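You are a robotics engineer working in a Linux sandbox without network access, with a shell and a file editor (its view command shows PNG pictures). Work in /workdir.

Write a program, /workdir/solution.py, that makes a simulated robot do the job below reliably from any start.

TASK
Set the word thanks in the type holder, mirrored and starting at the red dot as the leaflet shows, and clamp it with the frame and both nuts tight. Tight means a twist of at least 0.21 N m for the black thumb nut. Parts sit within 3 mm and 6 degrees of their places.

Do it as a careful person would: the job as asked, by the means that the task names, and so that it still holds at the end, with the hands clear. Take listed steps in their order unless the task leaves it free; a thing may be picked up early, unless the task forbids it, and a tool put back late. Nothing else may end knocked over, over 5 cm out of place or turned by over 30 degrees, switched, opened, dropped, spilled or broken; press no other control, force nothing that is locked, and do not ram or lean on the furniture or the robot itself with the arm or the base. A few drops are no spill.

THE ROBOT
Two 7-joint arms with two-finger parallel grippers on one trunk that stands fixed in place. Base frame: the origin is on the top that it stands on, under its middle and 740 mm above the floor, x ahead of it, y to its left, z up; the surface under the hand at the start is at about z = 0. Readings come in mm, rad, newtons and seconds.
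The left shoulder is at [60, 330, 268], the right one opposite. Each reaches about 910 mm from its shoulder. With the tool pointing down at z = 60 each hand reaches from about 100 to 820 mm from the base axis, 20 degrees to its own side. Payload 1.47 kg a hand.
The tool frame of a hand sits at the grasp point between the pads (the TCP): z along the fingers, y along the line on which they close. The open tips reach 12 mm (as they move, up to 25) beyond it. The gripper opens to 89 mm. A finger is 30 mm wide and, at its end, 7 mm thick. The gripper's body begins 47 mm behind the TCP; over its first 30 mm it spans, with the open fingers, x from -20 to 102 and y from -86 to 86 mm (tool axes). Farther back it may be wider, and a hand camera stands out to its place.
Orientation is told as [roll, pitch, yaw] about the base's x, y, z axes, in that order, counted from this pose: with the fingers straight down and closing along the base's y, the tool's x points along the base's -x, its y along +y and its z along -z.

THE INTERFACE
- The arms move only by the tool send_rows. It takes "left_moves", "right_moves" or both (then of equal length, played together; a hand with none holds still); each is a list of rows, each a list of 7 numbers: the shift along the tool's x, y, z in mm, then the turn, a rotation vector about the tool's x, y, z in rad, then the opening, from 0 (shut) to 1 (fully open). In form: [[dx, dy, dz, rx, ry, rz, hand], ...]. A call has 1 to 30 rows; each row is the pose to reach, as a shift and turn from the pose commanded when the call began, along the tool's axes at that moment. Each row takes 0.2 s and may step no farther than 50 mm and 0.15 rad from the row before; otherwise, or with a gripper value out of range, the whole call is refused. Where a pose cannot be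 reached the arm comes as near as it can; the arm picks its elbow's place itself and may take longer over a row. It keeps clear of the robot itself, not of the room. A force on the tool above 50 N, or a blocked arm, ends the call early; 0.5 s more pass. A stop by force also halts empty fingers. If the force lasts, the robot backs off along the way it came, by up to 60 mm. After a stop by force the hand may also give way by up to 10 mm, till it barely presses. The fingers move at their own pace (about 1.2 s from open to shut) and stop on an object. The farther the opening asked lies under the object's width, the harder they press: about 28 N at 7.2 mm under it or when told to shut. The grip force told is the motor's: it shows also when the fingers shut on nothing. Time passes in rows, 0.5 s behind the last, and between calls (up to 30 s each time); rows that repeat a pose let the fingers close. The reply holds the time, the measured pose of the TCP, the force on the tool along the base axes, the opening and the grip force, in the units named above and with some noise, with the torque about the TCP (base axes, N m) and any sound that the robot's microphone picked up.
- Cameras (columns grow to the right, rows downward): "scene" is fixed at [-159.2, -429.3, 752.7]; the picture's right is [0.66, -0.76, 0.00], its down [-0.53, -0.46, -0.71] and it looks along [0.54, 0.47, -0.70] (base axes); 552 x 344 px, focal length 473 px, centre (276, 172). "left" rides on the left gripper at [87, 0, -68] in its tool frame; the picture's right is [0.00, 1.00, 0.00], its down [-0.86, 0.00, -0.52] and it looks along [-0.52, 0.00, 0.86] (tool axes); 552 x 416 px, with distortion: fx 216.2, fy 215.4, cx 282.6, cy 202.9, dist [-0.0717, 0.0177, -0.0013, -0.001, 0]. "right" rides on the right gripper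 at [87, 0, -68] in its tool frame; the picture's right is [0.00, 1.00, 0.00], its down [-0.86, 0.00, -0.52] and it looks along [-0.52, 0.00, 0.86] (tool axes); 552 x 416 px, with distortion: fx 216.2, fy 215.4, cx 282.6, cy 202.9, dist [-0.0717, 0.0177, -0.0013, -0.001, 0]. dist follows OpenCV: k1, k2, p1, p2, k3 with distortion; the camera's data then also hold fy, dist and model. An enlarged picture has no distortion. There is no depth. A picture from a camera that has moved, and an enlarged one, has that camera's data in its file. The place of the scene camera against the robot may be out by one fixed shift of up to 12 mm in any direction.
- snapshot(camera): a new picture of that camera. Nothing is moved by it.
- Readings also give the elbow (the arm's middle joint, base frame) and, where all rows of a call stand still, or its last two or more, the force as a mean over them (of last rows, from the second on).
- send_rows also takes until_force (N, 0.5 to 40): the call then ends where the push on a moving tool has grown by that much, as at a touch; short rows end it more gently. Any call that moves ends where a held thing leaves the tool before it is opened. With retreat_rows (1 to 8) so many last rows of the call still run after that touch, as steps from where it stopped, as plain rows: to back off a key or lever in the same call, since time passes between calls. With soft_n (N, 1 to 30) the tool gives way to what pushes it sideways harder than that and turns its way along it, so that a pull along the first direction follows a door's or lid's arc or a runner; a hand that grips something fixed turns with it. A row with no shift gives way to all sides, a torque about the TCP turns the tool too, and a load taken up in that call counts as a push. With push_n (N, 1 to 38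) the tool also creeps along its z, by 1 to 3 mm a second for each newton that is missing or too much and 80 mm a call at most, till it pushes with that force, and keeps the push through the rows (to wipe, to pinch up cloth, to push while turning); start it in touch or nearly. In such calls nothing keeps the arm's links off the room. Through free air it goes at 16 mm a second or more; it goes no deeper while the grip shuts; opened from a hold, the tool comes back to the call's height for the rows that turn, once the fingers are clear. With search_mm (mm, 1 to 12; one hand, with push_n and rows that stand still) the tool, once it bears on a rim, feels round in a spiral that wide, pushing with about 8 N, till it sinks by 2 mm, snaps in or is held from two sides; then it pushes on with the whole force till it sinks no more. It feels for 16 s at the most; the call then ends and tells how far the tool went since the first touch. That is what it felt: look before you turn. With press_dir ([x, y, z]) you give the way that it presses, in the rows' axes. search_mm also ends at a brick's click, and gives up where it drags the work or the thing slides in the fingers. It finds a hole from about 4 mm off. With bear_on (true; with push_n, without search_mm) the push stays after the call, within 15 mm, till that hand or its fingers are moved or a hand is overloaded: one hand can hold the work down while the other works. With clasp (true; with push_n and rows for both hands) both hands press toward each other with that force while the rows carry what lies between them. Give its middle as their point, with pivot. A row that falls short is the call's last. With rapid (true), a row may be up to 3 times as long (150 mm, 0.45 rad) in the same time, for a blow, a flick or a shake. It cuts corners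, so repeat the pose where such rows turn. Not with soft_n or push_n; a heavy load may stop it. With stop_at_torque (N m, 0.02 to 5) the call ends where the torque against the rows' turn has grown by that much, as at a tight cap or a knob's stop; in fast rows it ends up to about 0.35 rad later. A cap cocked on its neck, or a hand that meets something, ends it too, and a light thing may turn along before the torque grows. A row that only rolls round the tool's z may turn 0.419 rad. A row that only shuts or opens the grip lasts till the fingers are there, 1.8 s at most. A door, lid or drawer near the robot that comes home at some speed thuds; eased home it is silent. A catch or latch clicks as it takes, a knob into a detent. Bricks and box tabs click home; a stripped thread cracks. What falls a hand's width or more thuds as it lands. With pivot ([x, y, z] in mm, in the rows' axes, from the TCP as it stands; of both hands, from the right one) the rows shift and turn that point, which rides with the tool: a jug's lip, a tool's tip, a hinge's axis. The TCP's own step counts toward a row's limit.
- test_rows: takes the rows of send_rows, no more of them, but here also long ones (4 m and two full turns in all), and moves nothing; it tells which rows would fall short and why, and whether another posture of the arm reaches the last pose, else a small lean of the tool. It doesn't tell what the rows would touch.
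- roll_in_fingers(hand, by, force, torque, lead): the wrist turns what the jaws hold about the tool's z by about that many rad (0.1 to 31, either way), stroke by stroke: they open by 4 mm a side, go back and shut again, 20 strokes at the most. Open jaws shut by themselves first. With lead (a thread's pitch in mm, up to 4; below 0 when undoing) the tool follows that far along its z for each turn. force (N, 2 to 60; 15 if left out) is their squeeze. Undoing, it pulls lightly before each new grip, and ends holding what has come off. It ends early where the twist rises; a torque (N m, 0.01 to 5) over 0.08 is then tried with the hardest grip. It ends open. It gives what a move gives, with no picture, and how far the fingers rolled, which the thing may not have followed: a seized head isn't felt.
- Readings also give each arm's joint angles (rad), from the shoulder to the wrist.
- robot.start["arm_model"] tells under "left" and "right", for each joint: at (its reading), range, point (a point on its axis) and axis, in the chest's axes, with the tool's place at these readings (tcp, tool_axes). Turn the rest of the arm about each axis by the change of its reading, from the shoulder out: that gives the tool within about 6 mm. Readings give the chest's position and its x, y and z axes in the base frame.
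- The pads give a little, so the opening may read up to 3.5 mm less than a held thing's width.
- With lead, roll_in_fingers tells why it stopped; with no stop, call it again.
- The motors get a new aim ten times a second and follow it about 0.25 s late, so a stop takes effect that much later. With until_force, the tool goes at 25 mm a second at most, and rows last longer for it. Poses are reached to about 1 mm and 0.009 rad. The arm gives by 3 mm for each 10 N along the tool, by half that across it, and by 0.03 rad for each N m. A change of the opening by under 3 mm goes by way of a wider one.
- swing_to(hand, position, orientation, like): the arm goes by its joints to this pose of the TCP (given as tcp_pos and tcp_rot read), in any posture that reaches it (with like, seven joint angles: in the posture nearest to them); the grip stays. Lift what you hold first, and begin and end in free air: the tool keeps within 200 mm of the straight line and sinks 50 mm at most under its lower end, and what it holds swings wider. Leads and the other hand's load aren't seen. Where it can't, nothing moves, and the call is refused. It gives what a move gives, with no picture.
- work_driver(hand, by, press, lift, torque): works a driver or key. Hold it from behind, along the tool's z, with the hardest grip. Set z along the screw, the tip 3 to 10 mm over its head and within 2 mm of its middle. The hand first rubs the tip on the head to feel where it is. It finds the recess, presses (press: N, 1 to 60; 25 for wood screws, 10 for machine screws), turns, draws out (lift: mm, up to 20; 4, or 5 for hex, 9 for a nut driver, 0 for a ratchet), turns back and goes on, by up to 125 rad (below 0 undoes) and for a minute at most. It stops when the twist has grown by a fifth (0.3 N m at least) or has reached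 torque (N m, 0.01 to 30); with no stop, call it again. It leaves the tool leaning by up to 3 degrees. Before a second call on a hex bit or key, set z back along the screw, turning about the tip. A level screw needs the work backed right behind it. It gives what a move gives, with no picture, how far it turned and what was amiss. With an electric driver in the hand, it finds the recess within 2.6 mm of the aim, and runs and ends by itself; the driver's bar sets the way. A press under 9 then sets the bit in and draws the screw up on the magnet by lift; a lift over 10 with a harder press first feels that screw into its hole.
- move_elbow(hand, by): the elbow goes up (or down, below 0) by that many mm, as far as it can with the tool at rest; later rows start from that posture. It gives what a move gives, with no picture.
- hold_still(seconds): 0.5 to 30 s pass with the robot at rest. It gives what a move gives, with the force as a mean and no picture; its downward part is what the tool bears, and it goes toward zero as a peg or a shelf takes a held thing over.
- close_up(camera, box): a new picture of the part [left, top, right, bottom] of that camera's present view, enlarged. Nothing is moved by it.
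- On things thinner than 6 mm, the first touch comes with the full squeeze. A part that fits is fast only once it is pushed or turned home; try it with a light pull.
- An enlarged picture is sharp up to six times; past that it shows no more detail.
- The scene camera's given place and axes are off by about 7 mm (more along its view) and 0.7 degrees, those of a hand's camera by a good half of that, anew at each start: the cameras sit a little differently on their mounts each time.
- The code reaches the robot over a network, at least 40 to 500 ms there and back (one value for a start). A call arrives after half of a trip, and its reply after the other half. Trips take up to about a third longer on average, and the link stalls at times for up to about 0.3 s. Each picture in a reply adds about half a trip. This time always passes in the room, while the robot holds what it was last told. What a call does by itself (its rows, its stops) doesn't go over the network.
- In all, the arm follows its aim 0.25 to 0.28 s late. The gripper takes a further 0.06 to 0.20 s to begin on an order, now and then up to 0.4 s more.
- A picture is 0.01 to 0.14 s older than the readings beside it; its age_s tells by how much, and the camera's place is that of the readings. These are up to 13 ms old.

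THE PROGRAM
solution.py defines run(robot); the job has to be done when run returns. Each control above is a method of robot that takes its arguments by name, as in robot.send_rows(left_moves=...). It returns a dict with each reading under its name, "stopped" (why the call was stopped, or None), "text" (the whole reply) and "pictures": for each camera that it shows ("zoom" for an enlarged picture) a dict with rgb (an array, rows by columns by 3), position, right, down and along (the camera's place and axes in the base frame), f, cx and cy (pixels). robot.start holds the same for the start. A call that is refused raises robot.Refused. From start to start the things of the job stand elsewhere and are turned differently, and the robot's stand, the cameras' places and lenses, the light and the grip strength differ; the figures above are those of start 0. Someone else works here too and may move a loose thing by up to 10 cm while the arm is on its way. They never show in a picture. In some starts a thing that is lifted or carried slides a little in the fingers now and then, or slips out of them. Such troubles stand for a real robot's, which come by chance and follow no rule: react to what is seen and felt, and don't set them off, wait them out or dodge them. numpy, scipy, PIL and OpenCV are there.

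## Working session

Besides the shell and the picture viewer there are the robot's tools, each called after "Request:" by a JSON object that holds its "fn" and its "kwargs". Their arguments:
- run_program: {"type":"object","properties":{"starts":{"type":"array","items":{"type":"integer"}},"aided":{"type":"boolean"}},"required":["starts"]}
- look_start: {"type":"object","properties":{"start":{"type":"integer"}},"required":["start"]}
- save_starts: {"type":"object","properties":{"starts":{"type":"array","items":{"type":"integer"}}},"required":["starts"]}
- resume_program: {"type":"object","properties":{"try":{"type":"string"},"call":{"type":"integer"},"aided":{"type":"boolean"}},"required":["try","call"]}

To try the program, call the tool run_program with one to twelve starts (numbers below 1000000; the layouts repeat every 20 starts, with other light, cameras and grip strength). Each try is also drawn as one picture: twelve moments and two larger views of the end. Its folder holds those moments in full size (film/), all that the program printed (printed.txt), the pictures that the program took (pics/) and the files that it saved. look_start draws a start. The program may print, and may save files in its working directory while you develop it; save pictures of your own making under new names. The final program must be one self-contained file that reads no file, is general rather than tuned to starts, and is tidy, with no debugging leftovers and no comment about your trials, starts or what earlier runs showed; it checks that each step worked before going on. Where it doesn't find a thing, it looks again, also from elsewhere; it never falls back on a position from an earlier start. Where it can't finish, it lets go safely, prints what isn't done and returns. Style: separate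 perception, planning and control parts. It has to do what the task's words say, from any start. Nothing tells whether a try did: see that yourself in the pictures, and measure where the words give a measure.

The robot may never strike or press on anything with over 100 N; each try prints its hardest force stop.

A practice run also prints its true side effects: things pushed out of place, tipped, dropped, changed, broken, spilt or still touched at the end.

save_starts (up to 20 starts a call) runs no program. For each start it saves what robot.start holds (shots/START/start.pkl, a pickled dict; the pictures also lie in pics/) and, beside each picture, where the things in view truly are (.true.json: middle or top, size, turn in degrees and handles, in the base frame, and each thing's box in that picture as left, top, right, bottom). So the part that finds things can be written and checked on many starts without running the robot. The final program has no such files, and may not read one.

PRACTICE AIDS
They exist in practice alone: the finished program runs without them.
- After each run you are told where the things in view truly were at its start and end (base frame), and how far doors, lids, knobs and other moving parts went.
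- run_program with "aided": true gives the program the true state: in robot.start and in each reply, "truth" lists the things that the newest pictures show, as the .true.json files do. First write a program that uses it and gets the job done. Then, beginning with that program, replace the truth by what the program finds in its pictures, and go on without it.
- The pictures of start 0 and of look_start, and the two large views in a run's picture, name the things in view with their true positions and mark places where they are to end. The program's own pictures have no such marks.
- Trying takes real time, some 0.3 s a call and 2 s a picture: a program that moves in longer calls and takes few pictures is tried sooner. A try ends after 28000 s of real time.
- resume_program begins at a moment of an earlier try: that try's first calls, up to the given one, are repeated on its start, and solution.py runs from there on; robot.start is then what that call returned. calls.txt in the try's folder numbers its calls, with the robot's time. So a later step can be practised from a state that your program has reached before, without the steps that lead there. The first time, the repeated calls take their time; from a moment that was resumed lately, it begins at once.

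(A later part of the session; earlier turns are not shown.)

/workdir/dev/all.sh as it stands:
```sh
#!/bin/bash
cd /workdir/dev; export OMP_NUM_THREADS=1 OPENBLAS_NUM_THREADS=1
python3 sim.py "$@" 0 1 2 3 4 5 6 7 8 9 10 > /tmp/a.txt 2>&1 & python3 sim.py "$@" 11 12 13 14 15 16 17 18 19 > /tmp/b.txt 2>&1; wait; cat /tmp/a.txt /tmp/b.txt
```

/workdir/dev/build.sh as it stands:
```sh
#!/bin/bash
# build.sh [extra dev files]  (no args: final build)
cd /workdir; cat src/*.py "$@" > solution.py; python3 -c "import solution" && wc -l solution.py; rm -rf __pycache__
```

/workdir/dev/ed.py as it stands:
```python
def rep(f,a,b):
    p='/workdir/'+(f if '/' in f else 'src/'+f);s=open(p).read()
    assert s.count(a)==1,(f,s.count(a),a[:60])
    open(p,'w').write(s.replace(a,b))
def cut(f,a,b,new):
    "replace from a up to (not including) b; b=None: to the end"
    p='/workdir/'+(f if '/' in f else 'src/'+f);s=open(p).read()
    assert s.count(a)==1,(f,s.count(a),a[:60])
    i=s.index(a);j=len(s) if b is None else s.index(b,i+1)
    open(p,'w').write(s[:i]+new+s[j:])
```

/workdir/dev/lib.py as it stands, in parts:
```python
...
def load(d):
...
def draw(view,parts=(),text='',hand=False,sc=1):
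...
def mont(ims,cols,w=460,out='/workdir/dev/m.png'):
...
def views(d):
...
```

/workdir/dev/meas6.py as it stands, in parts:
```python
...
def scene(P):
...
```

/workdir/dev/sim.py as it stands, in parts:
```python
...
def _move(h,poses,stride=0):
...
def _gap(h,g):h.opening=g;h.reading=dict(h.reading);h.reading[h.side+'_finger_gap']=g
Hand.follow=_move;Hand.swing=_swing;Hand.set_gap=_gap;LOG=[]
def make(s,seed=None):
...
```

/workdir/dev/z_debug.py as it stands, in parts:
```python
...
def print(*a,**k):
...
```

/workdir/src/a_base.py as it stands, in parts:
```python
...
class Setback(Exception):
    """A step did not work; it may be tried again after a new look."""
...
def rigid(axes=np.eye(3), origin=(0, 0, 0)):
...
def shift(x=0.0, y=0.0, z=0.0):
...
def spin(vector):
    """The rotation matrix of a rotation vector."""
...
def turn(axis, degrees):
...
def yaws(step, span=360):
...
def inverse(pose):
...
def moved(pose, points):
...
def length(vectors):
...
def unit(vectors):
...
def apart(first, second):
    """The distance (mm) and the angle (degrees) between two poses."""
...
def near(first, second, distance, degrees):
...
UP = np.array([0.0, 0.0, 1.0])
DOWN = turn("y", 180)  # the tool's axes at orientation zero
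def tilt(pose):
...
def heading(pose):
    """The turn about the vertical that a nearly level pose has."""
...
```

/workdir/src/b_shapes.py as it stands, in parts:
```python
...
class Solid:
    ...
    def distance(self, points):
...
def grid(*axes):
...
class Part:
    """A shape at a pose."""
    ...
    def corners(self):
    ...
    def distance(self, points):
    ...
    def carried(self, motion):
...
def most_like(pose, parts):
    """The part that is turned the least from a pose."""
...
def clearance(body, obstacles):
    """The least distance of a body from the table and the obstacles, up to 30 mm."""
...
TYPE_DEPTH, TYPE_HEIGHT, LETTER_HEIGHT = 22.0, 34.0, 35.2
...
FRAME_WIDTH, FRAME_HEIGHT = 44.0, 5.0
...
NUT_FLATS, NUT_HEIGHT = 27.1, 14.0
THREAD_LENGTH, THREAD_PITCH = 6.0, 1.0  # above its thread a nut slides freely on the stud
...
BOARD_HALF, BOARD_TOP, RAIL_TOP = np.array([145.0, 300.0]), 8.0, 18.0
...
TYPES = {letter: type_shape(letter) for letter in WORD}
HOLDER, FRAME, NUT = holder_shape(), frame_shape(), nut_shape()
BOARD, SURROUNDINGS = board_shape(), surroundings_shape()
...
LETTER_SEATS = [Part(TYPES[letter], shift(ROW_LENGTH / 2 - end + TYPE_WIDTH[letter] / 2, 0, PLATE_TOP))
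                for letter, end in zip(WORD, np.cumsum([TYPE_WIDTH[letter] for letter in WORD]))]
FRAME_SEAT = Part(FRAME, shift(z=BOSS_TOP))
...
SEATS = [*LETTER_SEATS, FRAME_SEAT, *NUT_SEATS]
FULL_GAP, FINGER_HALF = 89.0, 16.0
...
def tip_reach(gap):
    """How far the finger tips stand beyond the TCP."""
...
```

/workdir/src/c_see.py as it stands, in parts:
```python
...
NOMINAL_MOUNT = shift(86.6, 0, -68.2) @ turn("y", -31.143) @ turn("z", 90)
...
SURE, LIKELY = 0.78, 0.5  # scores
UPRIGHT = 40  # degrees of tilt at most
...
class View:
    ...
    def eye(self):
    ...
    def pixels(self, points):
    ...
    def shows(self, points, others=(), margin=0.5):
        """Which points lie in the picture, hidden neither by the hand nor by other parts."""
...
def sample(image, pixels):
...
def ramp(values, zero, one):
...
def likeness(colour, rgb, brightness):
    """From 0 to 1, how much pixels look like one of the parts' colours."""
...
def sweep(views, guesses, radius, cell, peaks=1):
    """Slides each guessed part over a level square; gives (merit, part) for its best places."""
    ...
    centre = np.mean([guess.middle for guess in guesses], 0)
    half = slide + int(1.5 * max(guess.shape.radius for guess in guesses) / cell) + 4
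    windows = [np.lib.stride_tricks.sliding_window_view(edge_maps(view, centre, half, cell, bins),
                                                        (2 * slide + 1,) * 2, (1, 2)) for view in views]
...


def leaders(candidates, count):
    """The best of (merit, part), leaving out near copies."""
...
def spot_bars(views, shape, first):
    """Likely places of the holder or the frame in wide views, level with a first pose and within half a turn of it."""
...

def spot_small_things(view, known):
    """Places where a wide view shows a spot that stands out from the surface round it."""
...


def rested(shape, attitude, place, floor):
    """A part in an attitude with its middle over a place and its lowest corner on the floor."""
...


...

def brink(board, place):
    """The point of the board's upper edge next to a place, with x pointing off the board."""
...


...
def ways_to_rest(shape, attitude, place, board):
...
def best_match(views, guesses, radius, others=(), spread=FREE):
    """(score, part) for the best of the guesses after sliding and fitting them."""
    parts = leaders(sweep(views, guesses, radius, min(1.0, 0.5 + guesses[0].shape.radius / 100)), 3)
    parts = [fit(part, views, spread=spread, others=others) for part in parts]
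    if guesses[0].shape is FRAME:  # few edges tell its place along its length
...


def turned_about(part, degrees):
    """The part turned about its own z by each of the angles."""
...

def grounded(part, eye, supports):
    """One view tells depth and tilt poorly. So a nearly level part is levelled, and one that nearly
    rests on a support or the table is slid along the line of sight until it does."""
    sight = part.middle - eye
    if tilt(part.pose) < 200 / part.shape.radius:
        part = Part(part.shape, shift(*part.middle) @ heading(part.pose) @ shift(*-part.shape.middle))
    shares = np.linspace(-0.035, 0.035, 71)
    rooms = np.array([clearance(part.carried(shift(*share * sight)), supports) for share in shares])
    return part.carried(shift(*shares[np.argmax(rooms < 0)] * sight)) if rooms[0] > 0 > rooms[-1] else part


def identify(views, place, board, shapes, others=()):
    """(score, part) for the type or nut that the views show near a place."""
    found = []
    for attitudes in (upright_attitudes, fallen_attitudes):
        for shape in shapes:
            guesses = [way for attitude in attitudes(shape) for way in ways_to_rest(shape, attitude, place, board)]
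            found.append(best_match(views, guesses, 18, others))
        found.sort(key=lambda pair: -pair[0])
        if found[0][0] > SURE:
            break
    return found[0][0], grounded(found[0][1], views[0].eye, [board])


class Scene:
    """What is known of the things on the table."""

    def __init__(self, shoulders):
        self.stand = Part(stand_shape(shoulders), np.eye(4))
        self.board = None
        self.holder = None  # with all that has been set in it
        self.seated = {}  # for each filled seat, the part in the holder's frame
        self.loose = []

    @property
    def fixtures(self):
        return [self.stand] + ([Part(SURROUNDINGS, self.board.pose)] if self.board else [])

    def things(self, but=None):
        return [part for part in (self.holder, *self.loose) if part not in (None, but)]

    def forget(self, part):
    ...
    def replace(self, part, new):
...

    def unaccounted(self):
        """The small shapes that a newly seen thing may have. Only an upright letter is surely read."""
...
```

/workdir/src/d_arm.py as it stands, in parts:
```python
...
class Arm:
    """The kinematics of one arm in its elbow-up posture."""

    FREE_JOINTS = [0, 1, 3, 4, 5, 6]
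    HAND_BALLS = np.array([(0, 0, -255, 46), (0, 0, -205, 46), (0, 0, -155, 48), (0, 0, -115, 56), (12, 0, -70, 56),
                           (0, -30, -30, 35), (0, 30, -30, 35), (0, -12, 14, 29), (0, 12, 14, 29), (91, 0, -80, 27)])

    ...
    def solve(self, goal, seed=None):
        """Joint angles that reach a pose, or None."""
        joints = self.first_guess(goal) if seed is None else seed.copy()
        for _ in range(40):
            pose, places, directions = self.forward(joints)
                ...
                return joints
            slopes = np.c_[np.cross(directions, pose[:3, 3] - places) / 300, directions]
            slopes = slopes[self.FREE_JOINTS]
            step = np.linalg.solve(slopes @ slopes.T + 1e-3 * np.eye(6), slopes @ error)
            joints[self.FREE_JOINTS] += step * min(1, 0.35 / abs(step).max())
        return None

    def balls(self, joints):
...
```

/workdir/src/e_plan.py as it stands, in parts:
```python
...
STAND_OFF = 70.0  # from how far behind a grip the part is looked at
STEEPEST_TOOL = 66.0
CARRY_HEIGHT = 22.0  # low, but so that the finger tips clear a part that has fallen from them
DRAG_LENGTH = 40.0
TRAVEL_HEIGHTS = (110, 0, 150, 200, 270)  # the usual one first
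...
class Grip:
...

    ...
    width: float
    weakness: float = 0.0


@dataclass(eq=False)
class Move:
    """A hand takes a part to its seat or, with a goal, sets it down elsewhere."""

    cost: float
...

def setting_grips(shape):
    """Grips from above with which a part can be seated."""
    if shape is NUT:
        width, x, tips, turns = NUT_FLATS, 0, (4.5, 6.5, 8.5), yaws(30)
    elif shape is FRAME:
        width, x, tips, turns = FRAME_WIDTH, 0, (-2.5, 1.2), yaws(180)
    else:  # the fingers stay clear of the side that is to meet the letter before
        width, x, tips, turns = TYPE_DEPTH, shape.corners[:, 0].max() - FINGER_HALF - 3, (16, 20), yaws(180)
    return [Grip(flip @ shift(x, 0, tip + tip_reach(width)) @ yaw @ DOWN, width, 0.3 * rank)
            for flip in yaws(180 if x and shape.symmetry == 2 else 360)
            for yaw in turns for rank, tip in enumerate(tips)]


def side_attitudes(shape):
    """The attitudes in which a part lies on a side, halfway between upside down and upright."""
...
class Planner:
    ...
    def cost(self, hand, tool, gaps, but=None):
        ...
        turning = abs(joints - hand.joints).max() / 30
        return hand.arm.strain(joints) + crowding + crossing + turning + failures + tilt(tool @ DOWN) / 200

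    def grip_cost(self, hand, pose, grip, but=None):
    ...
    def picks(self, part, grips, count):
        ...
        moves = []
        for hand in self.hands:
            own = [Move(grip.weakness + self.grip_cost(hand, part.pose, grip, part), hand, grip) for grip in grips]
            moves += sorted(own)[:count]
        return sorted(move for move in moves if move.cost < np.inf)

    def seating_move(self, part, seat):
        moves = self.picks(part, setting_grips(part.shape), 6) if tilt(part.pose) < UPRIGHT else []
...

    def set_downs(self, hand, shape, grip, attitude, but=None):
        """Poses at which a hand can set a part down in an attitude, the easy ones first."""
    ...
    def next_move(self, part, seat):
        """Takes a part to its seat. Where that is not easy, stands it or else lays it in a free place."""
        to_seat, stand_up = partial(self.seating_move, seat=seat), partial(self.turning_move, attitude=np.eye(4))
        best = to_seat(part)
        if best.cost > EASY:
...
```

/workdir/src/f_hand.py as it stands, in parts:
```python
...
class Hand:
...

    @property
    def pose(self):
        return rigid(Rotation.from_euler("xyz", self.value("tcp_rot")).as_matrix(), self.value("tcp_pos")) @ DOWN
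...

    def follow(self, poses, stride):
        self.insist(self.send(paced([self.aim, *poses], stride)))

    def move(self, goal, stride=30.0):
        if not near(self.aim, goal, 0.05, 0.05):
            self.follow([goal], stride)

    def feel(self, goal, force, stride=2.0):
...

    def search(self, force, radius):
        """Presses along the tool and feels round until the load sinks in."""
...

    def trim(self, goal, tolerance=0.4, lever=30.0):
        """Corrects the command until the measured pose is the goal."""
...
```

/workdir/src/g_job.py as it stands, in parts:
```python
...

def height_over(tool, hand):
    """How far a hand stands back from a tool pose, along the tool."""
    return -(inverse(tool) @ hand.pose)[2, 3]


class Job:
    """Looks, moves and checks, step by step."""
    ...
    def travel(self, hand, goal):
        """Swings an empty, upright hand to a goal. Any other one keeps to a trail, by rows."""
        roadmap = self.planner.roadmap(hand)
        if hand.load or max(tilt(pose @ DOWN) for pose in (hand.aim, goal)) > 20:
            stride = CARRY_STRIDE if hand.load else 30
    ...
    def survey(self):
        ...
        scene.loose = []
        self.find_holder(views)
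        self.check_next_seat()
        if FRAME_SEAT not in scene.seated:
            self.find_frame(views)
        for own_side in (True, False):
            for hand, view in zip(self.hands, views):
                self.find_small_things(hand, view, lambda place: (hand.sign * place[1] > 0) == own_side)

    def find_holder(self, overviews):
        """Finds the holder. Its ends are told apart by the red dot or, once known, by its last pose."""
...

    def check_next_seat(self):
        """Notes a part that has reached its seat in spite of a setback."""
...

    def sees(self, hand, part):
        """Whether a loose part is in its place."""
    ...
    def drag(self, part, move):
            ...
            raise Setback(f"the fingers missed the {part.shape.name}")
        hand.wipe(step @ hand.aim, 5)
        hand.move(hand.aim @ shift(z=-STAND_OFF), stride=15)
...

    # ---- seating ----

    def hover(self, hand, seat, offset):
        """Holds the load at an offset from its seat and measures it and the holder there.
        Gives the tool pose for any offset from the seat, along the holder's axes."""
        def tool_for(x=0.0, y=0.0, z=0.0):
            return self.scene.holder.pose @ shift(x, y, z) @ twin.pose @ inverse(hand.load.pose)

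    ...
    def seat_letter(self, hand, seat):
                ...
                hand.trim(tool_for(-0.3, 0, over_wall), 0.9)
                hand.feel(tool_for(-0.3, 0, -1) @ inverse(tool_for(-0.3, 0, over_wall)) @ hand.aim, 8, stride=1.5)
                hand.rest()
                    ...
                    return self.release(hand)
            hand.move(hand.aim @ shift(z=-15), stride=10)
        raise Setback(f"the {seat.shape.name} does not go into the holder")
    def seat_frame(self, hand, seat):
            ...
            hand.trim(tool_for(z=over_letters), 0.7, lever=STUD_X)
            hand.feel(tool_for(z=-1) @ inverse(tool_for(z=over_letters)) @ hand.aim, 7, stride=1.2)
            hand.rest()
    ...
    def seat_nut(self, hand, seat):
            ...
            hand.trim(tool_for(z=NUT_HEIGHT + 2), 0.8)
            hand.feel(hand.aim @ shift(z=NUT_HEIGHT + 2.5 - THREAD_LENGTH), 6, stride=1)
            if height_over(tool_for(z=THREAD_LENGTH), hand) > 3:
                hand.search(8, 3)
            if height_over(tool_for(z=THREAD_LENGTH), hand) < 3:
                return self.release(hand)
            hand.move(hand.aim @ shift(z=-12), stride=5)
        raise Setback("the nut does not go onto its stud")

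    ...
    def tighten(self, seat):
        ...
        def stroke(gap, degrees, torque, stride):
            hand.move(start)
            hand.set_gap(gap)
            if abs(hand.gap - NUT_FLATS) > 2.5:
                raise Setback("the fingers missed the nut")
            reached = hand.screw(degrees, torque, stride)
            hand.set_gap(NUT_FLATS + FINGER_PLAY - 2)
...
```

View /workdir/dev/m.png

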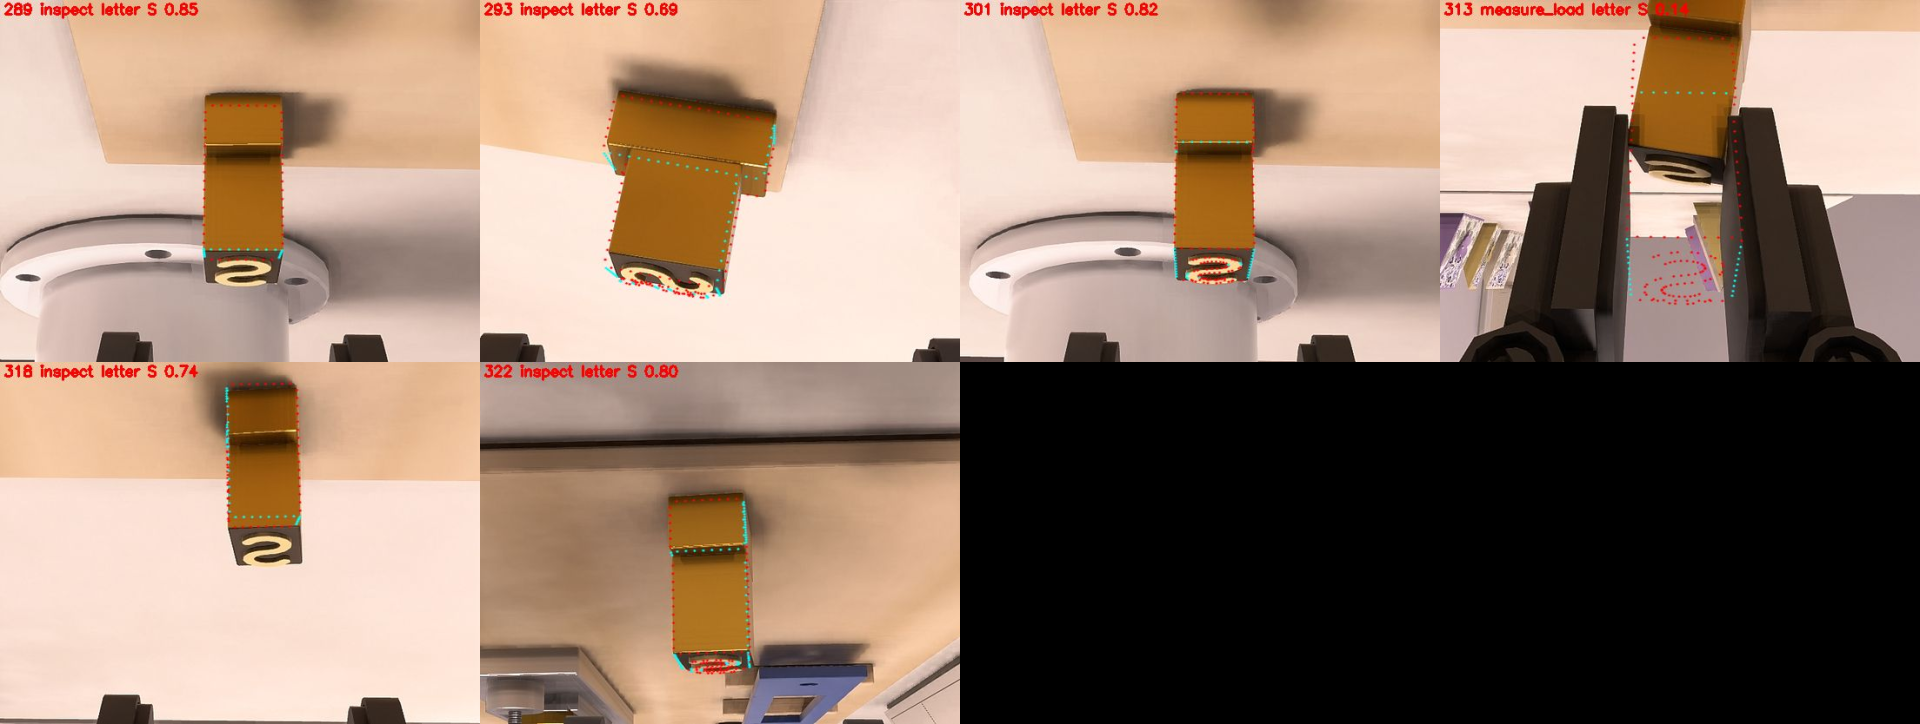

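```bash
cd /workdir/dev; python3 - <<'E'
from ed import *
rep('d_arm.py',"""    FREE_JOINTS = [0, 1, 3, 4, 5, 6]
""","")
rep('d_arm.py','''        """Joint angles that reach a pose, or None."""
        joints = self.first_guess(goal) if seed is None else seed.copy()
''','''        """Joint angles that reach a pose, with the elbow up or else from a seed; or None."""
        joints, free = (self.first_guess(goal), [0, 1, 3, 4, 5, 6]) if seed is None else (seed.copy(), [*range(7)])
''')
rep('d_arm.py',"""            slopes = np.c_[np.cross(directions, pose[:3, 3] - places) / 300, directions]
            slopes = slopes[self.FREE_JOINTS]
            step = np.linalg.solve(slopes @ slopes.T + 1e-3 * np.eye(6), slopes @ error)
            joints[self.FREE_JOINTS] += step * min(1, 0.35 / abs(step).max())
        return None
""",'''            slopes = np.c_[np.cross(directions, pose[:3, 3] - places) / 300, directions][free]
            step = slopes @ np.linalg.solve(slopes.T @ slopes + 1e-3 * np.eye(6), error)
            joints[free] += step * min(1, 0.35 / abs(step).max())
        return None

    def sway(self, joints):
        """How far the elbow leans out of the upright plane through the shoulder and the wrist."""
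        shoulder, _, _, elbow, _, wrist, _ = self.forward(joints)[1]
        return abs((elbow - shoulder) @ unit(np.cross(wrist - shoulder, UP)))
''')
rep('d_arm.py','"""The kinematics of one arm in its elbow-up posture."""','"""The kinematics of one arm."""')
E
cat > x_elbow.py <<'E'

np.set_printoptions(precision=2,suppress=True,linewidth=200)
def run(robot):
    F=open('log.txt','w')
    def log(*a):print(*a,file=F,flush=True)
    j=Job(robot);L,R=j.hands
    for hand in sorted(j.hands, key=lambda hand: hand.sign * hand.aim[1, 3]):hand.move(rigid(hand.aim[:3, :3], (280, hand.sign * 170, 300)))
    j.scene.board=Part(BOARD,shift(270,-10));pl=j.planner
    j.park(L);rng=np.random.default_rng(int(abs(L.reading['left_force'][0])*100))
    n=0
    while n<14:
        goal=shift(rng.uniform(120,330),rng.uniform(-300,200),130)@turn('z',rng.uniform(0,360))@turn('y',rng.uniform(25,55))@turn('z',90*rng.integers(4))@DOWN
        if pl.cost(R,goal,(89,))>2:continue
        try:way=paced([R.aim,*pl.roadmap(R).trail(goal,20)],26)
        except NoWay:continue
        n+=1;log('goal',goal[:3,3],R.arm.solve(goal));out=[]
        for k in range(0,len(way),8):
            r=R.send(way[k:k+8]);s=R.arm.sway(R.joints);out.append('%d'%s)
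            if r:log(r);break
            if s>50:
                p=R.pose;t=R.reading['clock'];rep=robot.move_elbow(hand='right',by=100);R.note(rep,R.aim)
                out.append('->%d(%.1fs %.1fmm %s)'%(R.arm.sway(R.joints),rep['clock']-t,apart(p,R.pose)[0],rep['stopped'] or ''))
                if n<3:log([l for l in rep['text'].split('\n') if not l.startswith(('left','right','chest'))])
        log('  ',*out,R.joints)
E
cd ..; dev/build.sh dev/x_elbow.py
```

```text
1966 solution.py
```

Request:
{"fn": "run_program", "kwargs": {"starts": [0,1], "aided": true}}

```text
start 0: the program ran to its end; ended at 151 s after 57 calls; force stops 0; side effects: none; picture: runs/026_start0/film.png
truly, at the start (base frame, mm): type holder middle [322.0, 4.0, 30.0], turned -88.0 degrees; letter t type middle [357.0, 155.0, 25.0], turned 7.0 degrees; letter h type middle [266.0, -173.0, 25.0], turned 129.0 degrees; letter a type middle [288.0, 214.0, 25.0], turned 137.0 degrees; letter n type middle [331.0, -203.0, 25.0], turned 18.0 degrees; letter k type middle [422.0, 245.0, 25.0], turned -11.0 degrees; letter s type middle [221.0, 236.0, 25.0], turned -110.0 degrees; blue clamp frame middle [447.0, 8.0, 21.0], turned -88.0 degrees; black thumb nut middle [398.0, -148.0, 15.0], turned 16.0 degrees; black thumb nut middle [408.0, -269.0, 15.0], turned -13.0 degrees; type project board middle [362.0, 5.0, 9.0], turned -88.0 degrees; leaflet middle [639.0, -3.0, 133.0], turned -90.0 degrees
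truly, at the end (base frame, mm): type holder middle [322.0, 4.0, 30.0], turned -88.0 degrees; letter t type middle [357.0, 155.0, 25.0], turned 7.0 degrees; letter h type middle [266.0, -173.0, 25.0], turned 129.0 degrees; letter a type middle [288.0, 214.0, 25.0], turned 137.0 degrees; letter n type middle [331.0, -203.0, 25.0], turned 18.0 degrees; letter k type middle [422.0, 245.0, 25.0], turned -11.0 degrees; letter s type middle [221.0, 236.0, 25.0], turned -110.0 degrees; blue clamp frame middle [447.0, 8.0, 21.0], turned -88.0 degrees; black thumb nut middle [398.0, -148.0, 15.0], turned 16.0 degrees; black thumb nut middle [408.0, -269.0, 15.0], turned -13.0 degrees; type project board middle [362.0, 5.0, 9.0], turned -88.0 degrees

start 1: the program ran to its end; ended at 135 s after 59 calls; force stops 0; side effects: none; picture: runs/026_start1/film.png
truly, at the start (base frame, mm): type holder middle [286.0, -45.0, 30.0], turned 88.0 degrees; letter t type middle [419.0, 144.0, 25.0], turned -55.0 degrees; letter h type middle [327.0, -211.0, 25.0], turned 117.0 degrees; letter a type middle [282.0, 119.0, 25.0], turned 19.0 degrees; letter n type middle [228.0, -243.0, 25.0], turned 13.0 degrees; letter k type middle [381.0, 363.0, 17.0], turned -121.0 degrees; letter s type middle [231.0, 275.0, 25.0], turned 152.0 degrees; blue clamp frame middle [455.0, -10.0, 21.0], turned -90.0 degrees; black thumb nut middle [379.0, -88.0, 15.0], turned 99.0 degrees; black thumb nut middle [412.0, -230.0, 15.0], turned 166.0 degrees; type project board middle [370.0, -10.0, 9.0], turned -90.0 degrees; leaflet middle [638.0, 77.0, 133.0], turned -92.0 degrees
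truly, at the end (base frame, mm): type holder middle [286.0, -45.0, 30.0], turned 88.0 degrees; letter t type middle [419.0, 144.0, 25.0], turned -55.0 degrees; letter h type middle [327.0, -211.0, 25.0], turned 117.0 degrees; letter a type middle [282.0, 119.0, 25.0], turned 19.0 degrees; letter n type middle [228.0, -243.0, 25.0], turned 13.0 degrees; letter k type middle [381.0, 363.0, 17.0], turned -121.0 degrees; letter s type middle [231.0, 275.0, 25.0], turned 152.0 degrees; blue clamp frame middle [455.0, -10.0, 21.0], turned -90.0 degrees; black thumb nut middle [379.0, -88.0, 15.0], turned 99.0 degrees; black thumb nut middle [412.0, -230.0, 15.0], turned 166.0 degrees; type project board middle [370.0, -10.0, 9.0], turned -90.0 degrees; leaflet middle [638.0, 77.0, 133.0], turned -92.0 degrees
```

```bash
cd /workdir; cat runs/026_start*/log.txt | cut -c1-260
```

```text
goal [285.36 116.83 130.  ] [ 1.34  0.14  0.    2.39 -1.56  0.78 -2.37]
['clock: 22.8']
   59 ->59(1.3s 0.4mm ) 8 3 4 [ 1.45  0.14 -0.12  2.38 -1.56  0.76 -2.37]
goal [ 132.9 -182.1  130. ] [ 1.32 -0.32  0.    2.7  -0.14  1.43 -0.16]
   0 6 11 15 [ 1.47 -0.33 -0.15  2.7  -0.18  1.43 -0.12]
goal [241.55  53.38 130.  ] [ 1.13 -0.18  0.    2.76  0.06  0.11 -0.08]
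   19 25 12 [ 1.32 -0.19 -0.23  2.76 -0.14  0.11  0.07]
goal [ 309.97 -204.52  130.  ] [ 0.87 -0.61  0.    2.98 -0.89  0.88  0.47]
   14 6 10 [ 0.81 -0.6   0.06  2.98 -0.87  0.84  0.45]
goal [252.73 -50.34 130.  ] [ 1.2   0.37  0.    1.97 -0.31  1.65 -0.29]
   3 18 [ 0.99  0.38  0.22  1.96 -0.36  1.67 -0.23]
goal [167.6  130.57 130.  ] [1.16 0.24 0.   2.05 0.49 1.06 0.95]
   14 11 11 [0.98 0.25 0.19 2.05 0.44 1.04 0.98]
goal [225.88 -58.91 130.  ] [ 0.63 -0.29  0.    2.72  0.83  0.99  2.46]
   0 4 8 [ 0.73 -0.28 -0.1   2.72  0.81  0.96  2.47]
goal [ 299.25 -260.32  130.  ] [ 0.6  -0.12  0.    2.51 -0.36  1.36  2.76]
   1 1 [ 0.57 -0.12  0.03  2.52 -0.35  1.35  2.76]
goal [189.71 116.42 130.  ] [ 1.33 -0.05  0.    2.6   0.58  0.15 -0.73]
   2 2 3 3 3 3 [ 1.1  -0.05  0.23  2.59  0.62  0.15 -0.77]
goal [156.53 -20.54 130.  ] [ 0.96 -0.45  0.    2.89  1.07  0.75 -0.48]
   5 15 [ 1.07 -0.45 -0.11  2.89  1.03  0.71 -0.46]
goal [ 175.48 -258.09  130.  ] [ 1.   -0.59  0.    2.88 -0.25  1.43 -0.33]
   1 26 27 [ 0.86 -0.6   0.14  2.88 -0.19  1.4  -0.39]
goal [ 130.11 -148.38  130.  ] [ 1.23 -0.34  0.    2.68 -0.02  1.33  1.54]
   46 61 ->8(1.6s 0.2mm ) 21 22 [ 1.02 -0.35  0.21  2.67  0.04  1.33  1.47]
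goal [164.76  65.72 130.  ] [ 1.11  0.36  0.    1.9   0.35  1.47 -2.7 ]
   10 3 0 1 1 7 11 [ 0.98  0.36  0.15  1.9   0.31  1.46 -2.66]
goal [ 151.58 -250.73  130.  ] [ 1.16 -0.25  0.    2.73 -0.21  1.55 -0.16]
   4 0 4 7 [ 1.05 -0.24  0.11  2.73 -0.2   1.55 -0.19]
goal [ 135.04 -250.52  130.  ] [ 0.25 -0.47  0.    2.86  0.24  1.52  1.8 ]
['clock: 20.1']
   107 ->84(1.0s 0.3mm ) 44 12 10 26 34 35 [ 0.02 -0.47  0.25  2.85  0.31  1.54  1.71]
goal [214.22  20.09 130.  ] [ 1.29  0.27  0.    2.   -0.23  1.43 -0.31]
   25 3 37 49 [ 0.67  0.34  0.68  1.98 -0.39  1.49 -0.16]
goal [131.04 103.74 130.  ] [ 1.38 -0.11  0.    2.59  0.71  0.37 -1.21]
   8 22 [ 0.71 -0.13  0.66  2.57  0.85  0.43 -1.32]
goal [182.4 159.2 130. ] [1.18 0.53 0.   1.6  0.31 1.43 2.12]
   27 31 8 43 53 ->31(1.1s 0.4mm ) 31 [0.93 0.55 0.33 1.61 0.16 1.4  2.23]
goal [ 282.52 -212.38  130.  ] [ 0.07 -0.75  0.    3.03  0.72  0.94  1.2 ]
   13 7 20 38 [ 0.22 -0.76 -0.17  3.04  0.59  0.88  1.29]
goal [166.44 106.09 130.  ] [1.17 0.51 0.   1.67 0.3  1.57 0.4 ]
   4 1 26 26 [0.94 0.53 0.27 1.66 0.19 1.55 0.48]
goal [253.08  48.71 130.  ] [ 0.93  0.72  0.    1.43  0.28  1.9  -1.28]
   34 45 55 ->34(1.0s 0.4mm ) [ 0.7   0.74  0.32  1.44  0.15  1.87 -1.16]
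goal [ 213.74 -148.05  130.  ] [ 0.66 -0.2   0.    2.56  0.22  1.31  1.87]
   18 4 1 0 7 [ 0.79 -0.21 -0.13  2.57  0.2   1.31  1.89]
goal [188.67 -12.41 130.  ] [0.91 0.38 0.   1.97 0.38 1.65 1.9 ]
   0 1 [0.89 0.38 0.02 1.97 0.36 1.65 1.91]
goal [ 231.18 -121.88  130.  ] [ 1.42 -0.04  0.    2.54 -0.64  1.4   2.67]
   2 2 [ 1.24 -0.04  0.18  2.54 -0.64  1.39  2.66]
goal [306.74   5.2  130.  ] [ 1.1   0.26  0.    2.01 -0.32  1.31  1.07]
   2 5 4 [ 1.04  0.27  0.07  2.   -0.34  1.32  1.07]
goal [155.64 -51.48 130.  ] [ 1.06 -0.15  0.    2.5   0.27  1.18  2.03]
   0 2 [ 0.99 -0.15  0.06  2.49  0.27  1.19  2.03]
goal [ 231.62 -103.78  130.  ] [ 0.63 -0.07  0.    2.45  0.38  1.31 -1.12]
   0 2 4 4 4 [ 0.88 -0.07 -0.24  2.45  0.36  1.31 -1.1 ]
goal [201.83  86.84 130.  ] [ 1.46  0.29  0.    1.99 -0.46  1.27 -0.68]
out of reach
   4 0 [ 1.39  0.26 -0.    2.03 -0.4   1.28 -0.71]
```

```bash
cd /workdir/dev
python3 - <<'E'
from ed import *
# ---- planner
cut('e_plan.py','def setting_grips(shape):','def side_attitudes','''def setting_grips(shape):
    """Grips from above with which a part can be seated."""
    if shape is NUT:
        width, x, tips, turns = NUT_FLATS, 0, (4.5, 6.5, 8.5), NUT_LEANS
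    elif shape is FRAME:
        width, x, tips, turns = FRAME_WIDTH, 0, (-2.5, 1.2), [np.eye(4)]
    else:  # the fingers stay clear of the side that is to meet the letter before
        width, x, tips, turns = TYPE_DEPTH, shape.corners[:, 0].max() - FINGER_HALF - 3, (16, 20), yaws(180)
    return [Grip(shift(x, 0, tip + tip_reach(width)) @ axes @ DOWN, width, 0.3 * rank + tilt(axes) / 40)
            for axes in turns for rank, tip in enumerate(tips)]


''')
rep('e_plan.py','STEEPEST_TOOL = 66.0\n','STEEPEST_TOOL = 66.0\nNUT_LEANS = [turn("y", lean) for lean in (0, -12, 12, -24, 24)]  # of the tool, for studs in a tight place\n')
rep('e_plan.py','''    weakness: float = 0.0

''','''    weakness: float = 0.0

    def twins(self, shape):
        """The same grip from each side from which a shape looks the same."""
        return [Grip(yaw @ self.tool, self.width, self.weakness) for yaw in yaws(360 / shape.symmetry)]

''')
cut('e_plan.py','    def seating_move(self, part, seat):','    def set_downs(','''    def seatings(self, seat, but):
        """The easiest moves that fill a seat, not counting the taking of the part."""
        moves = sorted(Move(grip.weakness + self.seating(hand, grip, seat, but)[0], hand, grip)
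                       for hand in self.hands for grip in setting_grips(seat.shape))
        return [move for move in moves[:10] if move.cost < np.inf]

    def seating_move(self, part, seatings):
        best = NO_MOVE
        for move in seatings:
            if move.cost < best.cost and tilt(part.pose) < UPRIGHT:
                best = min(best, *(Move(move.cost + self.grip_cost(move.hand, part.pose, grip, part), move.hand, grip)
                                   for grip in move.grip.twins(part.shape)))
        return best

    def free_places(self, hand, shape, but=None):
        """Some places on the board with room round them: handy for a hand, then for both."""
        places = moved(self.scene.board.pose, grid(np.arange(-110, 91, 20), np.arange(-260, 261, 20), [RAIL_TOP - 2]))
        room = np.min([part.distance(places) for part in (*self.scene.fixtures, *self.scene.things(but))], 0)
        merit = np.where(room < min(35, shape.radius + 10), -np.inf, room.clip(max=70))
        own, other = (abs(length((places - each.arm.shoulder)[:, :2]) - 380) / 6 for each in (hand, self.other(hand)))
        for stretch in (own, own, own, np.maximum(own, other), np.maximum(own, other)):
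            if merit.max() > -np.inf:
                place = places[np.argmax(merit - stretch)]
                merit[length(places - place) < 70] = -np.inf
                yield place

''')
rep('e_plan.py','''        to_seat, stand_up = partial(self.seating_move, seat=seat), partial(self.turning_move, attitude=np.eye(4))
''','''        seatings = self.seatings(seat, part)
        if not seatings:
            raise Setback(f"no hand can reach the seat of the {seat.shape.name}")
        to_seat, stand_up = partial(self.seating_move, seatings=seatings), partial(self.turning_move, attitude=np.eye(4))
''')
rep('e_plan.py','''        return hand.arm.strain(joints) + crowding + crossing + turning + failures + tilt(tool @ DOWN) / 200
''','''        slant = tilt(tool @ DOWN) / 200 + 0.4 * ramp(tilt(tool @ NOMINAL_MOUNT @ DOWN), 50, 70)
        return hand.arm.strain(joints) + crowding + crossing + turning + failures + slant
''')
rep('e_plan.py','''        for hand in self.hands:
            tools = [nut.pose @ shift(z=7 + tip_reach(NUT_FLATS)) @ DOWN @ yaw for yaw in yaws(15)]
            costs = [self.grip_cost(hand, tool, Grip(np.eye(4), NUT_FLATS + 4)) for tool in tools] * 2
            options += [(max(costs[first:first + steps + 1]) + 4 / steps, hand, tools[first], 15 * steps)
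''','''        for hand, lean in itertools.product(self.hands, NUT_LEANS):
            tools = [nut.pose @ shift(z=7 + tip_reach(NUT_FLATS)) @ DOWN @ yaw @ lean for yaw in yaws(15)]
            costs = [self.grip_cost(hand, tool, Grip(np.eye(4), NUT_FLATS + 4)) + tilt(lean) / 40 for tool in tools] * 2
            options += [(max(costs[first:first + steps + 1]) + 4 / steps, hand, tools[first], 15 * steps)
''')
# ---- hand
cut('f_hand.py','''    @property
    def twist(self):''','''    @property
    def joints''','')
rep('f_hand.py','''    def follow(self, poses, stride):
        self.insist(self.send(paced([self.aim, *poses], stride)))

    def move(self, goal, stride=30.0):
        if not near(self.aim, goal, 0.05, 0.05):
            self.follow([goal], stride)
''','''    def raise_elbow(self):
        """Rows let the elbow wander sideways, where it may meet the room."""
        if self.arm.sway(self.joints) > 50:
            self.insist(self.note(self.robot.move_elbow(hand=self.side, by=150), self.aim))

    def follow(self, poses, stride):
        way = paced([self.aim, *poses], stride)
        for first in range(0, len(way), 8):
            self.insist(self.send(way[first:first + 8]))
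            self.raise_elbow()

    def move(self, goal, stride=30.0):
        if not near(self.aim, goal, 0.05, 0.05):
            self.insist(self.send(paced([self.aim, goal], stride)))
''')
cut('f_hand.py','    def search(self, force, radius):','    def trim(','''    def press(self, poses, force, normal, **options):
        """Plays rows while pressing on a surface with the given normal."""
        self.send(poses, push_n=force, press_dir=(-normal @ self.aim[:3, :3]).tolist(), **options)
        self.aim = self.pose

    def screw(self, axis, degrees, torque, stride):
        """Turns the tool down a thread that points along an axis; tells whether the twist has reached the torque."""
        inward = -axis @ self.aim[:3, :3]
        goal = self.aim @ rigid(spin(np.radians(degrees) * inward), THREAD_PITCH * degrees / 360 * inward)
        preload = min(0.0, float(axis @ self.value("wrist_torque")))
        reason = self.send(paced([self.aim, goal], stride), stop_at_torque=torque - preload)
        if reason and "torque" not in reason:
            self.insist(reason)
        return bool(reason)

''')
# ---- job
cut('g_job.py','def height_over(tool, hand):','class Job','''def height_over(tool, hand):
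    return (hand.pose - tool)[2, 3]


''')
rep('g_job.py','''        roadmap = self.planner.roadmap(hand)
''','''        hand.raise_elbow()
        roadmap = self.planner.roadmap(hand)
''')
rep('g_job.py','hand.wipe(step @ hand.aim, 5)','hand.press(paced([hand.aim, step @ hand.aim], 4), 5, UP)')
rep('g_job.py','''            hand.feel(hand.aim @ shift(z=NUT_HEIGHT + 2.5 - THREAD_LENGTH), 6, stride=1)
            if height_over(tool_for(z=THREAD_LENGTH), hand) > 3:
                hand.search(8, 3)
            if height_over(tool_for(z=THREAD_LENGTH), hand) < 3:
                return self.release(hand)
            hand.move(hand.aim @ shift(z=-12), stride=5)
''','''            hand.feel(self.raised(hand, THREAD_LENGTH - NUT_HEIGHT - 2.5), 6, stride=1)
            if height_over(tool_for(z=THREAD_LENGTH), hand) > 3:
                hand.press([hand.aim] * 10, 8, self.scene.holder.pose[:3, 2], search_mm=3)
            if height_over(tool_for(z=THREAD_LENGTH), hand) < 3:
                return self.release(hand)
            hand.move(self.raised(hand, 12), stride=5)
''')
rep('g_job.py','hand.feel(tool_for(-0.3, 0, -1) @ inverse(tool_for(-0.3, 0, over_wall)) @ hand.aim, 8, stride=1.5)','hand.feel(self.raised(hand, -over_wall - 1), 8, stride=1.5)')
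rep('g_job.py','hand.feel(tool_for(z=-1) @ inverse(tool_for(z=over_letters)) @ hand.aim, 7, stride=1.2)','hand.feel(self.raised(hand, -over_letters - 1), 7, stride=1.2)')
rep('g_job.py','hand.move(hand.aim @ shift(z=-15), stride=10)','hand.move(self.raised(hand, 15), stride=10)')
rep('g_job.py','''    # ---- seating ----

''','''    # ---- seating ----

    def raised(self, hand, rise):
        """A hand's commanded pose, shifted along the holder's studs."""
        return shift(*rise * self.scene.holder.pose[:3, 2]) @ hand.aim

''')
rep('g_job.py','''            hand.move(start)
            hand.set_gap(gap)''','''            hand.move(start)
            hand.raise_elbow()
            hand.set_gap(gap)''')
rep('g_job.py','hand.screw(degrees, torque, stride)','hand.screw(scene.holder.pose[:3, 2], degrees, torque, stride)')
rep('dev/sim.py','Hand.follow=_move;','Hand.follow=_move;Hand.move=lambda h,g,stride=0:_move(h,[g]);Hand.raise_elbow=lambda h:0;')
E
(./all.sh > /tmp/all.txt 2>&1 &) ; sleep 1
```

```text
(no output)
```

```bash
cd /workdir/dev; python3 - <<'E'
from ed import *
rep('c_see.py','''    half = slide + int(1.5 * max(guess.shape.radius for guess in guesses) / cell) + 4
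''','''    stretch = np.clip(1.2 / unit(views[0].eye - centre)[2], 1.5, 4) if guesses[0].shape.radius < 30 else 1.5
    half = slide + int(stretch * guesses[0].shape.radius / cell) + 4
''')
cut('c_see.py','def spot_small_things(view, known):','def rested(','''def top_view(view, height):
    """Points 2 mm apart at a height over the table, and their colours in a view."""
    points = grid(np.arange(0, 640, 2), np.arange(-640, 640, 2), [height]).reshape(320, 640, 3)
    return points, sample(np.uint8(view.colours), view.pixels(points))


def spot_blue_bars(view, known):
    """Level frames laid over the largest blue patches of a wide view."""
    points, flat = top_view(view, 25)
    blue = likeness("blue", flat, view.brightness) > 0.9
    blue[blue] = view.shows(points[blue], known, 4)
    blue = cv2.morphologyEx(np.uint8(blue), cv2.MORPH_OPEN, np.ones((3, 3)))
    patches = blue * cv2.connectedComponents(cv2.dilate(blue, np.ones((15, 15))))[1]
    for patch, size in Counter(patches[patches > 0]).most_common(2):
        middle, sides, yaw = cv2.minAreaRect(np.float32(points[patches == patch, :2]))
        if size > 300:
            yield Part(FRAME, shift(*middle, 25 - FRAME_HEIGHT) @ turn("z", yaw + 90 * np.argmax(sides)))


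def spot_small_things(view, known):
    """Places where a wide view shows a spot that stands out from the surface round it."""
    points, flat = top_view(view, 18)
    ratio = np.log((flat + 12.0) / (cv2.medianBlur(flat, 51) + 12.0))
    spots = (ratio[..., 2] < -0.6) | (ratio[..., 2] - ratio[..., 0] < -0.35)
    spots = cv2.morphologyEx(np.uint8(spots), cv2.MORPH_CLOSE, np.ones((5, 5)))
    spots[spots > 0] = view.shows(points[spots > 0], known, 4)
    share = cv2.GaussianBlur(np.float32(cv2.morphologyEx(spots, cv2.MORPH_OPEN, np.ones((5, 5)))), (0, 0), 5)
    peaks = (share == cv2.dilate(share, np.ones((15, 15)))) & (share > 0.2)
    return points[peaks][np.argsort(-share[peaks])]


''')
rep('c_see.py','def brink(board, place):','''def leaning_attitudes(shape):
    """The attitudes in which a part may lie on another or lean against it."""
    rolls = np.arange(0, 181 if shape.symmetry > 1 else 360, 22.5)
    leans = [turn("x", roll) for roll in rolls]
    if shape is not NUT:
        leans += [lean for roll in rolls if roll % 180 for lean in (turn("y", roll), turn("y", 90) @ turn("z", roll))]
    return [yaw @ lean for lean in leans for yaw in yaws(12)]


def brink(board, place):''')
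rep('c_see.py','''    parts = leaders(sweep(views, guesses, radius, min(1.0, 0.5 + guesses[0].shape.radius / 100)), 3)
''','''    cell = min(1.0, 0.5 + guesses[0].shape.radius / 100)
    parts = leaders(sweep(views, guesses, radius, cell), 3 + len(guesses) // 200)
''')
cut('c_see.py','def grounded(part, eye, supports):','class Scene','''def grounded(part, eye, supports):
    """One view tells depth and tilt poorly. So a nearly level part is levelled, and a part is slid
    along the line of sight until it rests on a support or the table; None where it nowhere does."""
    sight = part.middle - eye
    if tilt(part.pose) < 200 / part.shape.radius:
        part = Part(part.shape, shift(*part.middle) @ heading(part.pose) @ shift(*-part.shape.middle))
    shares = np.linspace(-0.05, 0.05, 101)
    sunk = np.array([clearance(part.carried(shift(*share * sight)), supports) < 0 for share in shares])
    contacts = shares[1:][sunk[1:] > sunk[:-1]]
    return part.carried(shift(*min(contacts, key=abs) * sight)) if len(contacts) else None


def small_guesses(place, eye, scene):
    """Rounds of guesses for a type or nut: upright, fallen, and then in any attitude on other things."""
    shapes = scene.unaccounted()
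    for attitudes in (upright_attitudes, fallen_attitudes):
        yield [[way for attitude in attitudes(shape) for way in ways_to_rest(shape, attitude, place, scene.board)]
               for shape in shapes]
    spots = [eye + (place - eye) * (height - eye[2]) / (place - eye)[2] for height in (22, 50)]
    yield [[Part(shape, shift(*spot) @ attitude @ shift(*-shape.middle)) for attitude in leaning_attitudes(shape)]
           for shape in shapes[:3] for spot in spots]


def frame_guesses(rough):
    """Rounds of guesses for the frame: much like a rough pose, and then leaning in any way."""
    yield [[guess.carried(shift(z=rise)) for guess in turned_about(rough, range(-3, 4)) for rise in (-5, 0, 5)]]
    leans = grid(np.arange(-9, 10, 3), np.arange(-12, 13, 4), np.arange(-60, 61, 15))
    yield [[Part(FRAME, shift(*rough.middle[:2], height) @ heading(rough.pose) @ turn("z", yaw) @ turn("y", pitch)
                 @ turn("x", roll)) for yaw, pitch, roll in leans] for height in (15, 30, 45)]


def recognise(view, rounds, scene):
    """(score, part) for the best match among rounds of guesses; it stops after a round with a sure one."""
    found = []
    for rank, groups in enumerate(rounds):
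        for guesses in groups:
            quality, part = best_match([view], guesses, 18, scene.things())
            resting = grounded(part, view.eye, [scene.board, *scene.fixtures, *scene.things()])
            found.append((quality - 0.02 * rank ** 2 - 0.15 * (not resting), resting or part))
        if max(found, key=itemgetter(0))[0] > SURE - 0.06 * rank:
            break
    return max(found, key=itemgetter(0))


''')
cut('c_see.py','    def unaccounted(self):',None,'''    def count(self, shapes):
        return sum(part.shape in shapes for part in (*self.loose, *self.seated))

    def unaccounted(self):
        """The small shapes that a newly seen thing may have. Only an upright letter is surely read."""
        read = [part.shape for part in (*self.loose, *self.seated) if tilt(part.pose) < UPRIGHT]
        return [NUT] * (self.count([NUT]) < 2) + [shape for shape in TYPES.values() if shape not in read]

    def contents(self):
        """The types and nuts in the holder."""
        return [part.carried(self.holder.pose) for part in self.seated.values() if part.shape is not FRAME]
''')
cut('g_job.py','        self.find_holder(views)\n','    def find_holder','''        self.find_holder(views)
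        self.check_seats()
        if FRAME_SEAT not in scene.seated:
            self.find_frame(views)
        for thorough, own_side in itertools.product((False, True), (True, False)):
            for hand, view in zip(self.hands, views):
                self.find_small_things(hand, view, own_side, thorough)

''')
cut('g_job.py','    def check_next_seat(self):','    def sees(self','''    def check_seats(self):
        """Notes types that a falling one has knocked from their seats, and a part that has fallen into its own."""
        def filled(seat):
            return any(self.sees_seated(hand, seat) for hand in self.nearest_first(self.scene.holder))

        seated = self.scene.seated
        for seat in reversed(SEATS[:len(seated)]):
            if seat not in LETTER_SEATS or filled(seat):
                break
        for seat in SEATS[len(seated):]:
            if not filled(seat):
                break

    def nearest_first(self, part):
        return sorted(self.hands, key=lambda hand: length(hand.aim[:3, 3] - part.middle))

    def find_frame(self, overviews):
        level = (spot_bars(overviews, FRAME, shift(z=height))[0] for height in (RAIL_TOP, BOARD_TOP))
        for rough in itertools.chain(level, *(spot_blue_bars(view, self.scene.fixtures) for view in overviews)):
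            if any(self.inspect(hand, rough) for hand in self.nearest_first(rough)):
                return

    def find_small_things(self, hand, overview, own_side, thorough):
        """Takes a close look at each spot on one side of the table that no known thing explains.
        A thorough search, for a part that is still missing, takes in the holder and the frame too."""
        def known():
            small = [part for part in scene.loose if part.shape is not FRAME] + scene.contents()
            return scene.fixtures + (small if thorough else scene.things())

        scene = self.scene
        for place in spot_small_things(overview, known())[:16]:
            wanted = scene.unaccounted() and not (thorough and scene.count([*TYPES.values(), NUT]) >= len(SEATS) - 1)
            if wanted and (hand.sign * place[1] > 0) == own_side and overview.shows(place[None], known(), 4)[0]:
                view = hand.look(place[None], 42)
                rounds = itertools.islice(small_guesses(place, view.eye, scene), 2 + thorough)
                quality, part = recognise(view, rounds, scene)
                if quality > LIKELY and all(other.distance(part.middle) > 2 for other in scene.things()):
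                    scene.loose.append(part)

    def inspect(self, hand, part):
        """Looks at the place of a loose part; gives what is there now, or None."""
        scene = self.scene
        scene.forget(part)
        view = hand.look(part.corners, 18)
        if part.shape is FRAME:
            rounds = frame_guesses(part)
        else:
            rounds = (groups + [[part]] * (rank == (tilt(part.pose) > UPRIGHT))
                      for rank, groups in enumerate(small_guesses(part.middle, view.eye, scene)))
        quality, seen = recognise(view, rounds, scene)
        if quality < LIKELY:
            return None
        twins = turned_about(seen, (0, 180)) if tilt(seen.pose) > UPRIGHT and seen.shape is not NUT else seen.twins()
        return scene.replace(part, most_like(part.pose, twins))

''')
E
cat /tmp/a.txt /tmp/b.txt
```

```text
(no output)
```

```bash
cd /workdir/dev; python3 - <<'E'
from ed import *
rep('c_see.py','''    shares = np.linspace(-0.05, 0.05, 101)
''','''    shares = np.linspace(-1, 1, 101) * (4 / length(sight) if part.shape is FRAME else 0.05)
''')
E
cat > t_rec.py <<'E'
from sim import *
def scene_for(run,holder=True):
    s=int(run.split('start')[1])%20;j=make(s);sc=j.scene;sc.loose=[];return j,sc
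def rec(sc,v,prior,shapes=None,use_prior=True):
    if shapes:sc.unaccounted=lambda:shapes
    rounds=frame_guesses(prior) if prior.shape is FRAME else (g+[[prior]]*(use_prior and r==(tilt(prior.pose)>UPRIGHT)) for r,g in enumerate(small_guesses(prior.middle,v.eye,sc)))
    t=time.process_time();q,p=recognise(v,rounds,sc);return q,p,time.process_time()-t
if __name__=='__main__':
    run='/workdir/runs/'+sys.argv[1];V=views(run);S={e['n']:e for e in pickle.load(open(run+'/seen.pkl','rb'))};j,sc=scene_for(run);ims=[]
    for n in map(int,sys.argv[2:]):
        e=S[n];prior=Part(SH[e['name']],e['pose']);q,p,t=rec(sc,V[n],prior,[prior.shape],False)
        print(n,e['name'],'old %.2f'%e['q'],prior.middle,'%.0f'%tilt(prior.pose),'new %.2f'%q,p.middle,'%.0f'%tilt(p.pose),'%.1fs'%t);ims.append(draw(V[n],[p],'%d %.2f'%(n,q)))
    mont(ims,4,400)
E
python3 t_rec.py 025_start55 289 293 301 318 322; grep -h "TRUTH" ../runs/021*/log.txt | awk '{print $NF}' | sort -n | uniq -c | tr '\n' ' '; grep "TRUTH" ../runs/021*/log.txt | grep -vE "tilt (0|90|[1-6])$" | sed 's/  */ /g' | cut -c9-
```

```text
289 letter S old 0.85 [187.65 306.23  22.76] 99 new 0.80 [192.48 306.23  24.97] 0 0.2s
293 letter S old 0.69 [195.06 308.53  26.4 ] 10 new 0.94 [194.81 309.35  24.96] 0 0.2s
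301 letter S old 0.82 [192.51 305.99  24.76] 0 new 0.82 [192.9  306.    24.95] 0 0.2s
318 letter S old 0.74 [365.86 316.44  18.38] 105 new 0.89 [364.5  312.96  24.91] 0 0.1s
322 letter S old 0.80 [363.93 304.86  24.73] 0 new 0.86 [364.41 308.14  24.98] 0 0.2s
     91 0       1 2       7 5       2 9       1 27       1 28       2 90       2 103       1 177       2 180 021_start23/log.txt:413 TRUTH black thumb nut [ 249. -366. 7.] yaw 25.0 tilt 180
021_start25/log.txt:307 TRUTH blue clamp frame [159. -86. 7.] yaw -119.0 tilt 177
021_start32/log.txt:66 TRUTH letter t type [207. -28. 34.] yaw -96.0 tilt 9
021_start32/log.txt:97 TRUTH letter h type [211. -6. 35.] yaw 84.0 tilt 9
021_start32/log.txt:112 TRUTH letter a type [171. 69. 17.] yaw -98.0 tilt 180
021_start34/log.txt:92 TRUTH letter h type [ 161. -190. 15.] yaw -74.0 tilt 103
021_start35/log.txt:1 TRUTH black thumb nut [ 373. -270. 11.] yaw 50.0 tilt 28
021_start36/log.txt:1 TRUTH black thumb nut [ 428. -420. 11.] yaw 32.0 tilt 27
021_start36/log.txt:218 TRUTH letter s type [314. -33. 23.] yaw -60.0 tilt 103
```

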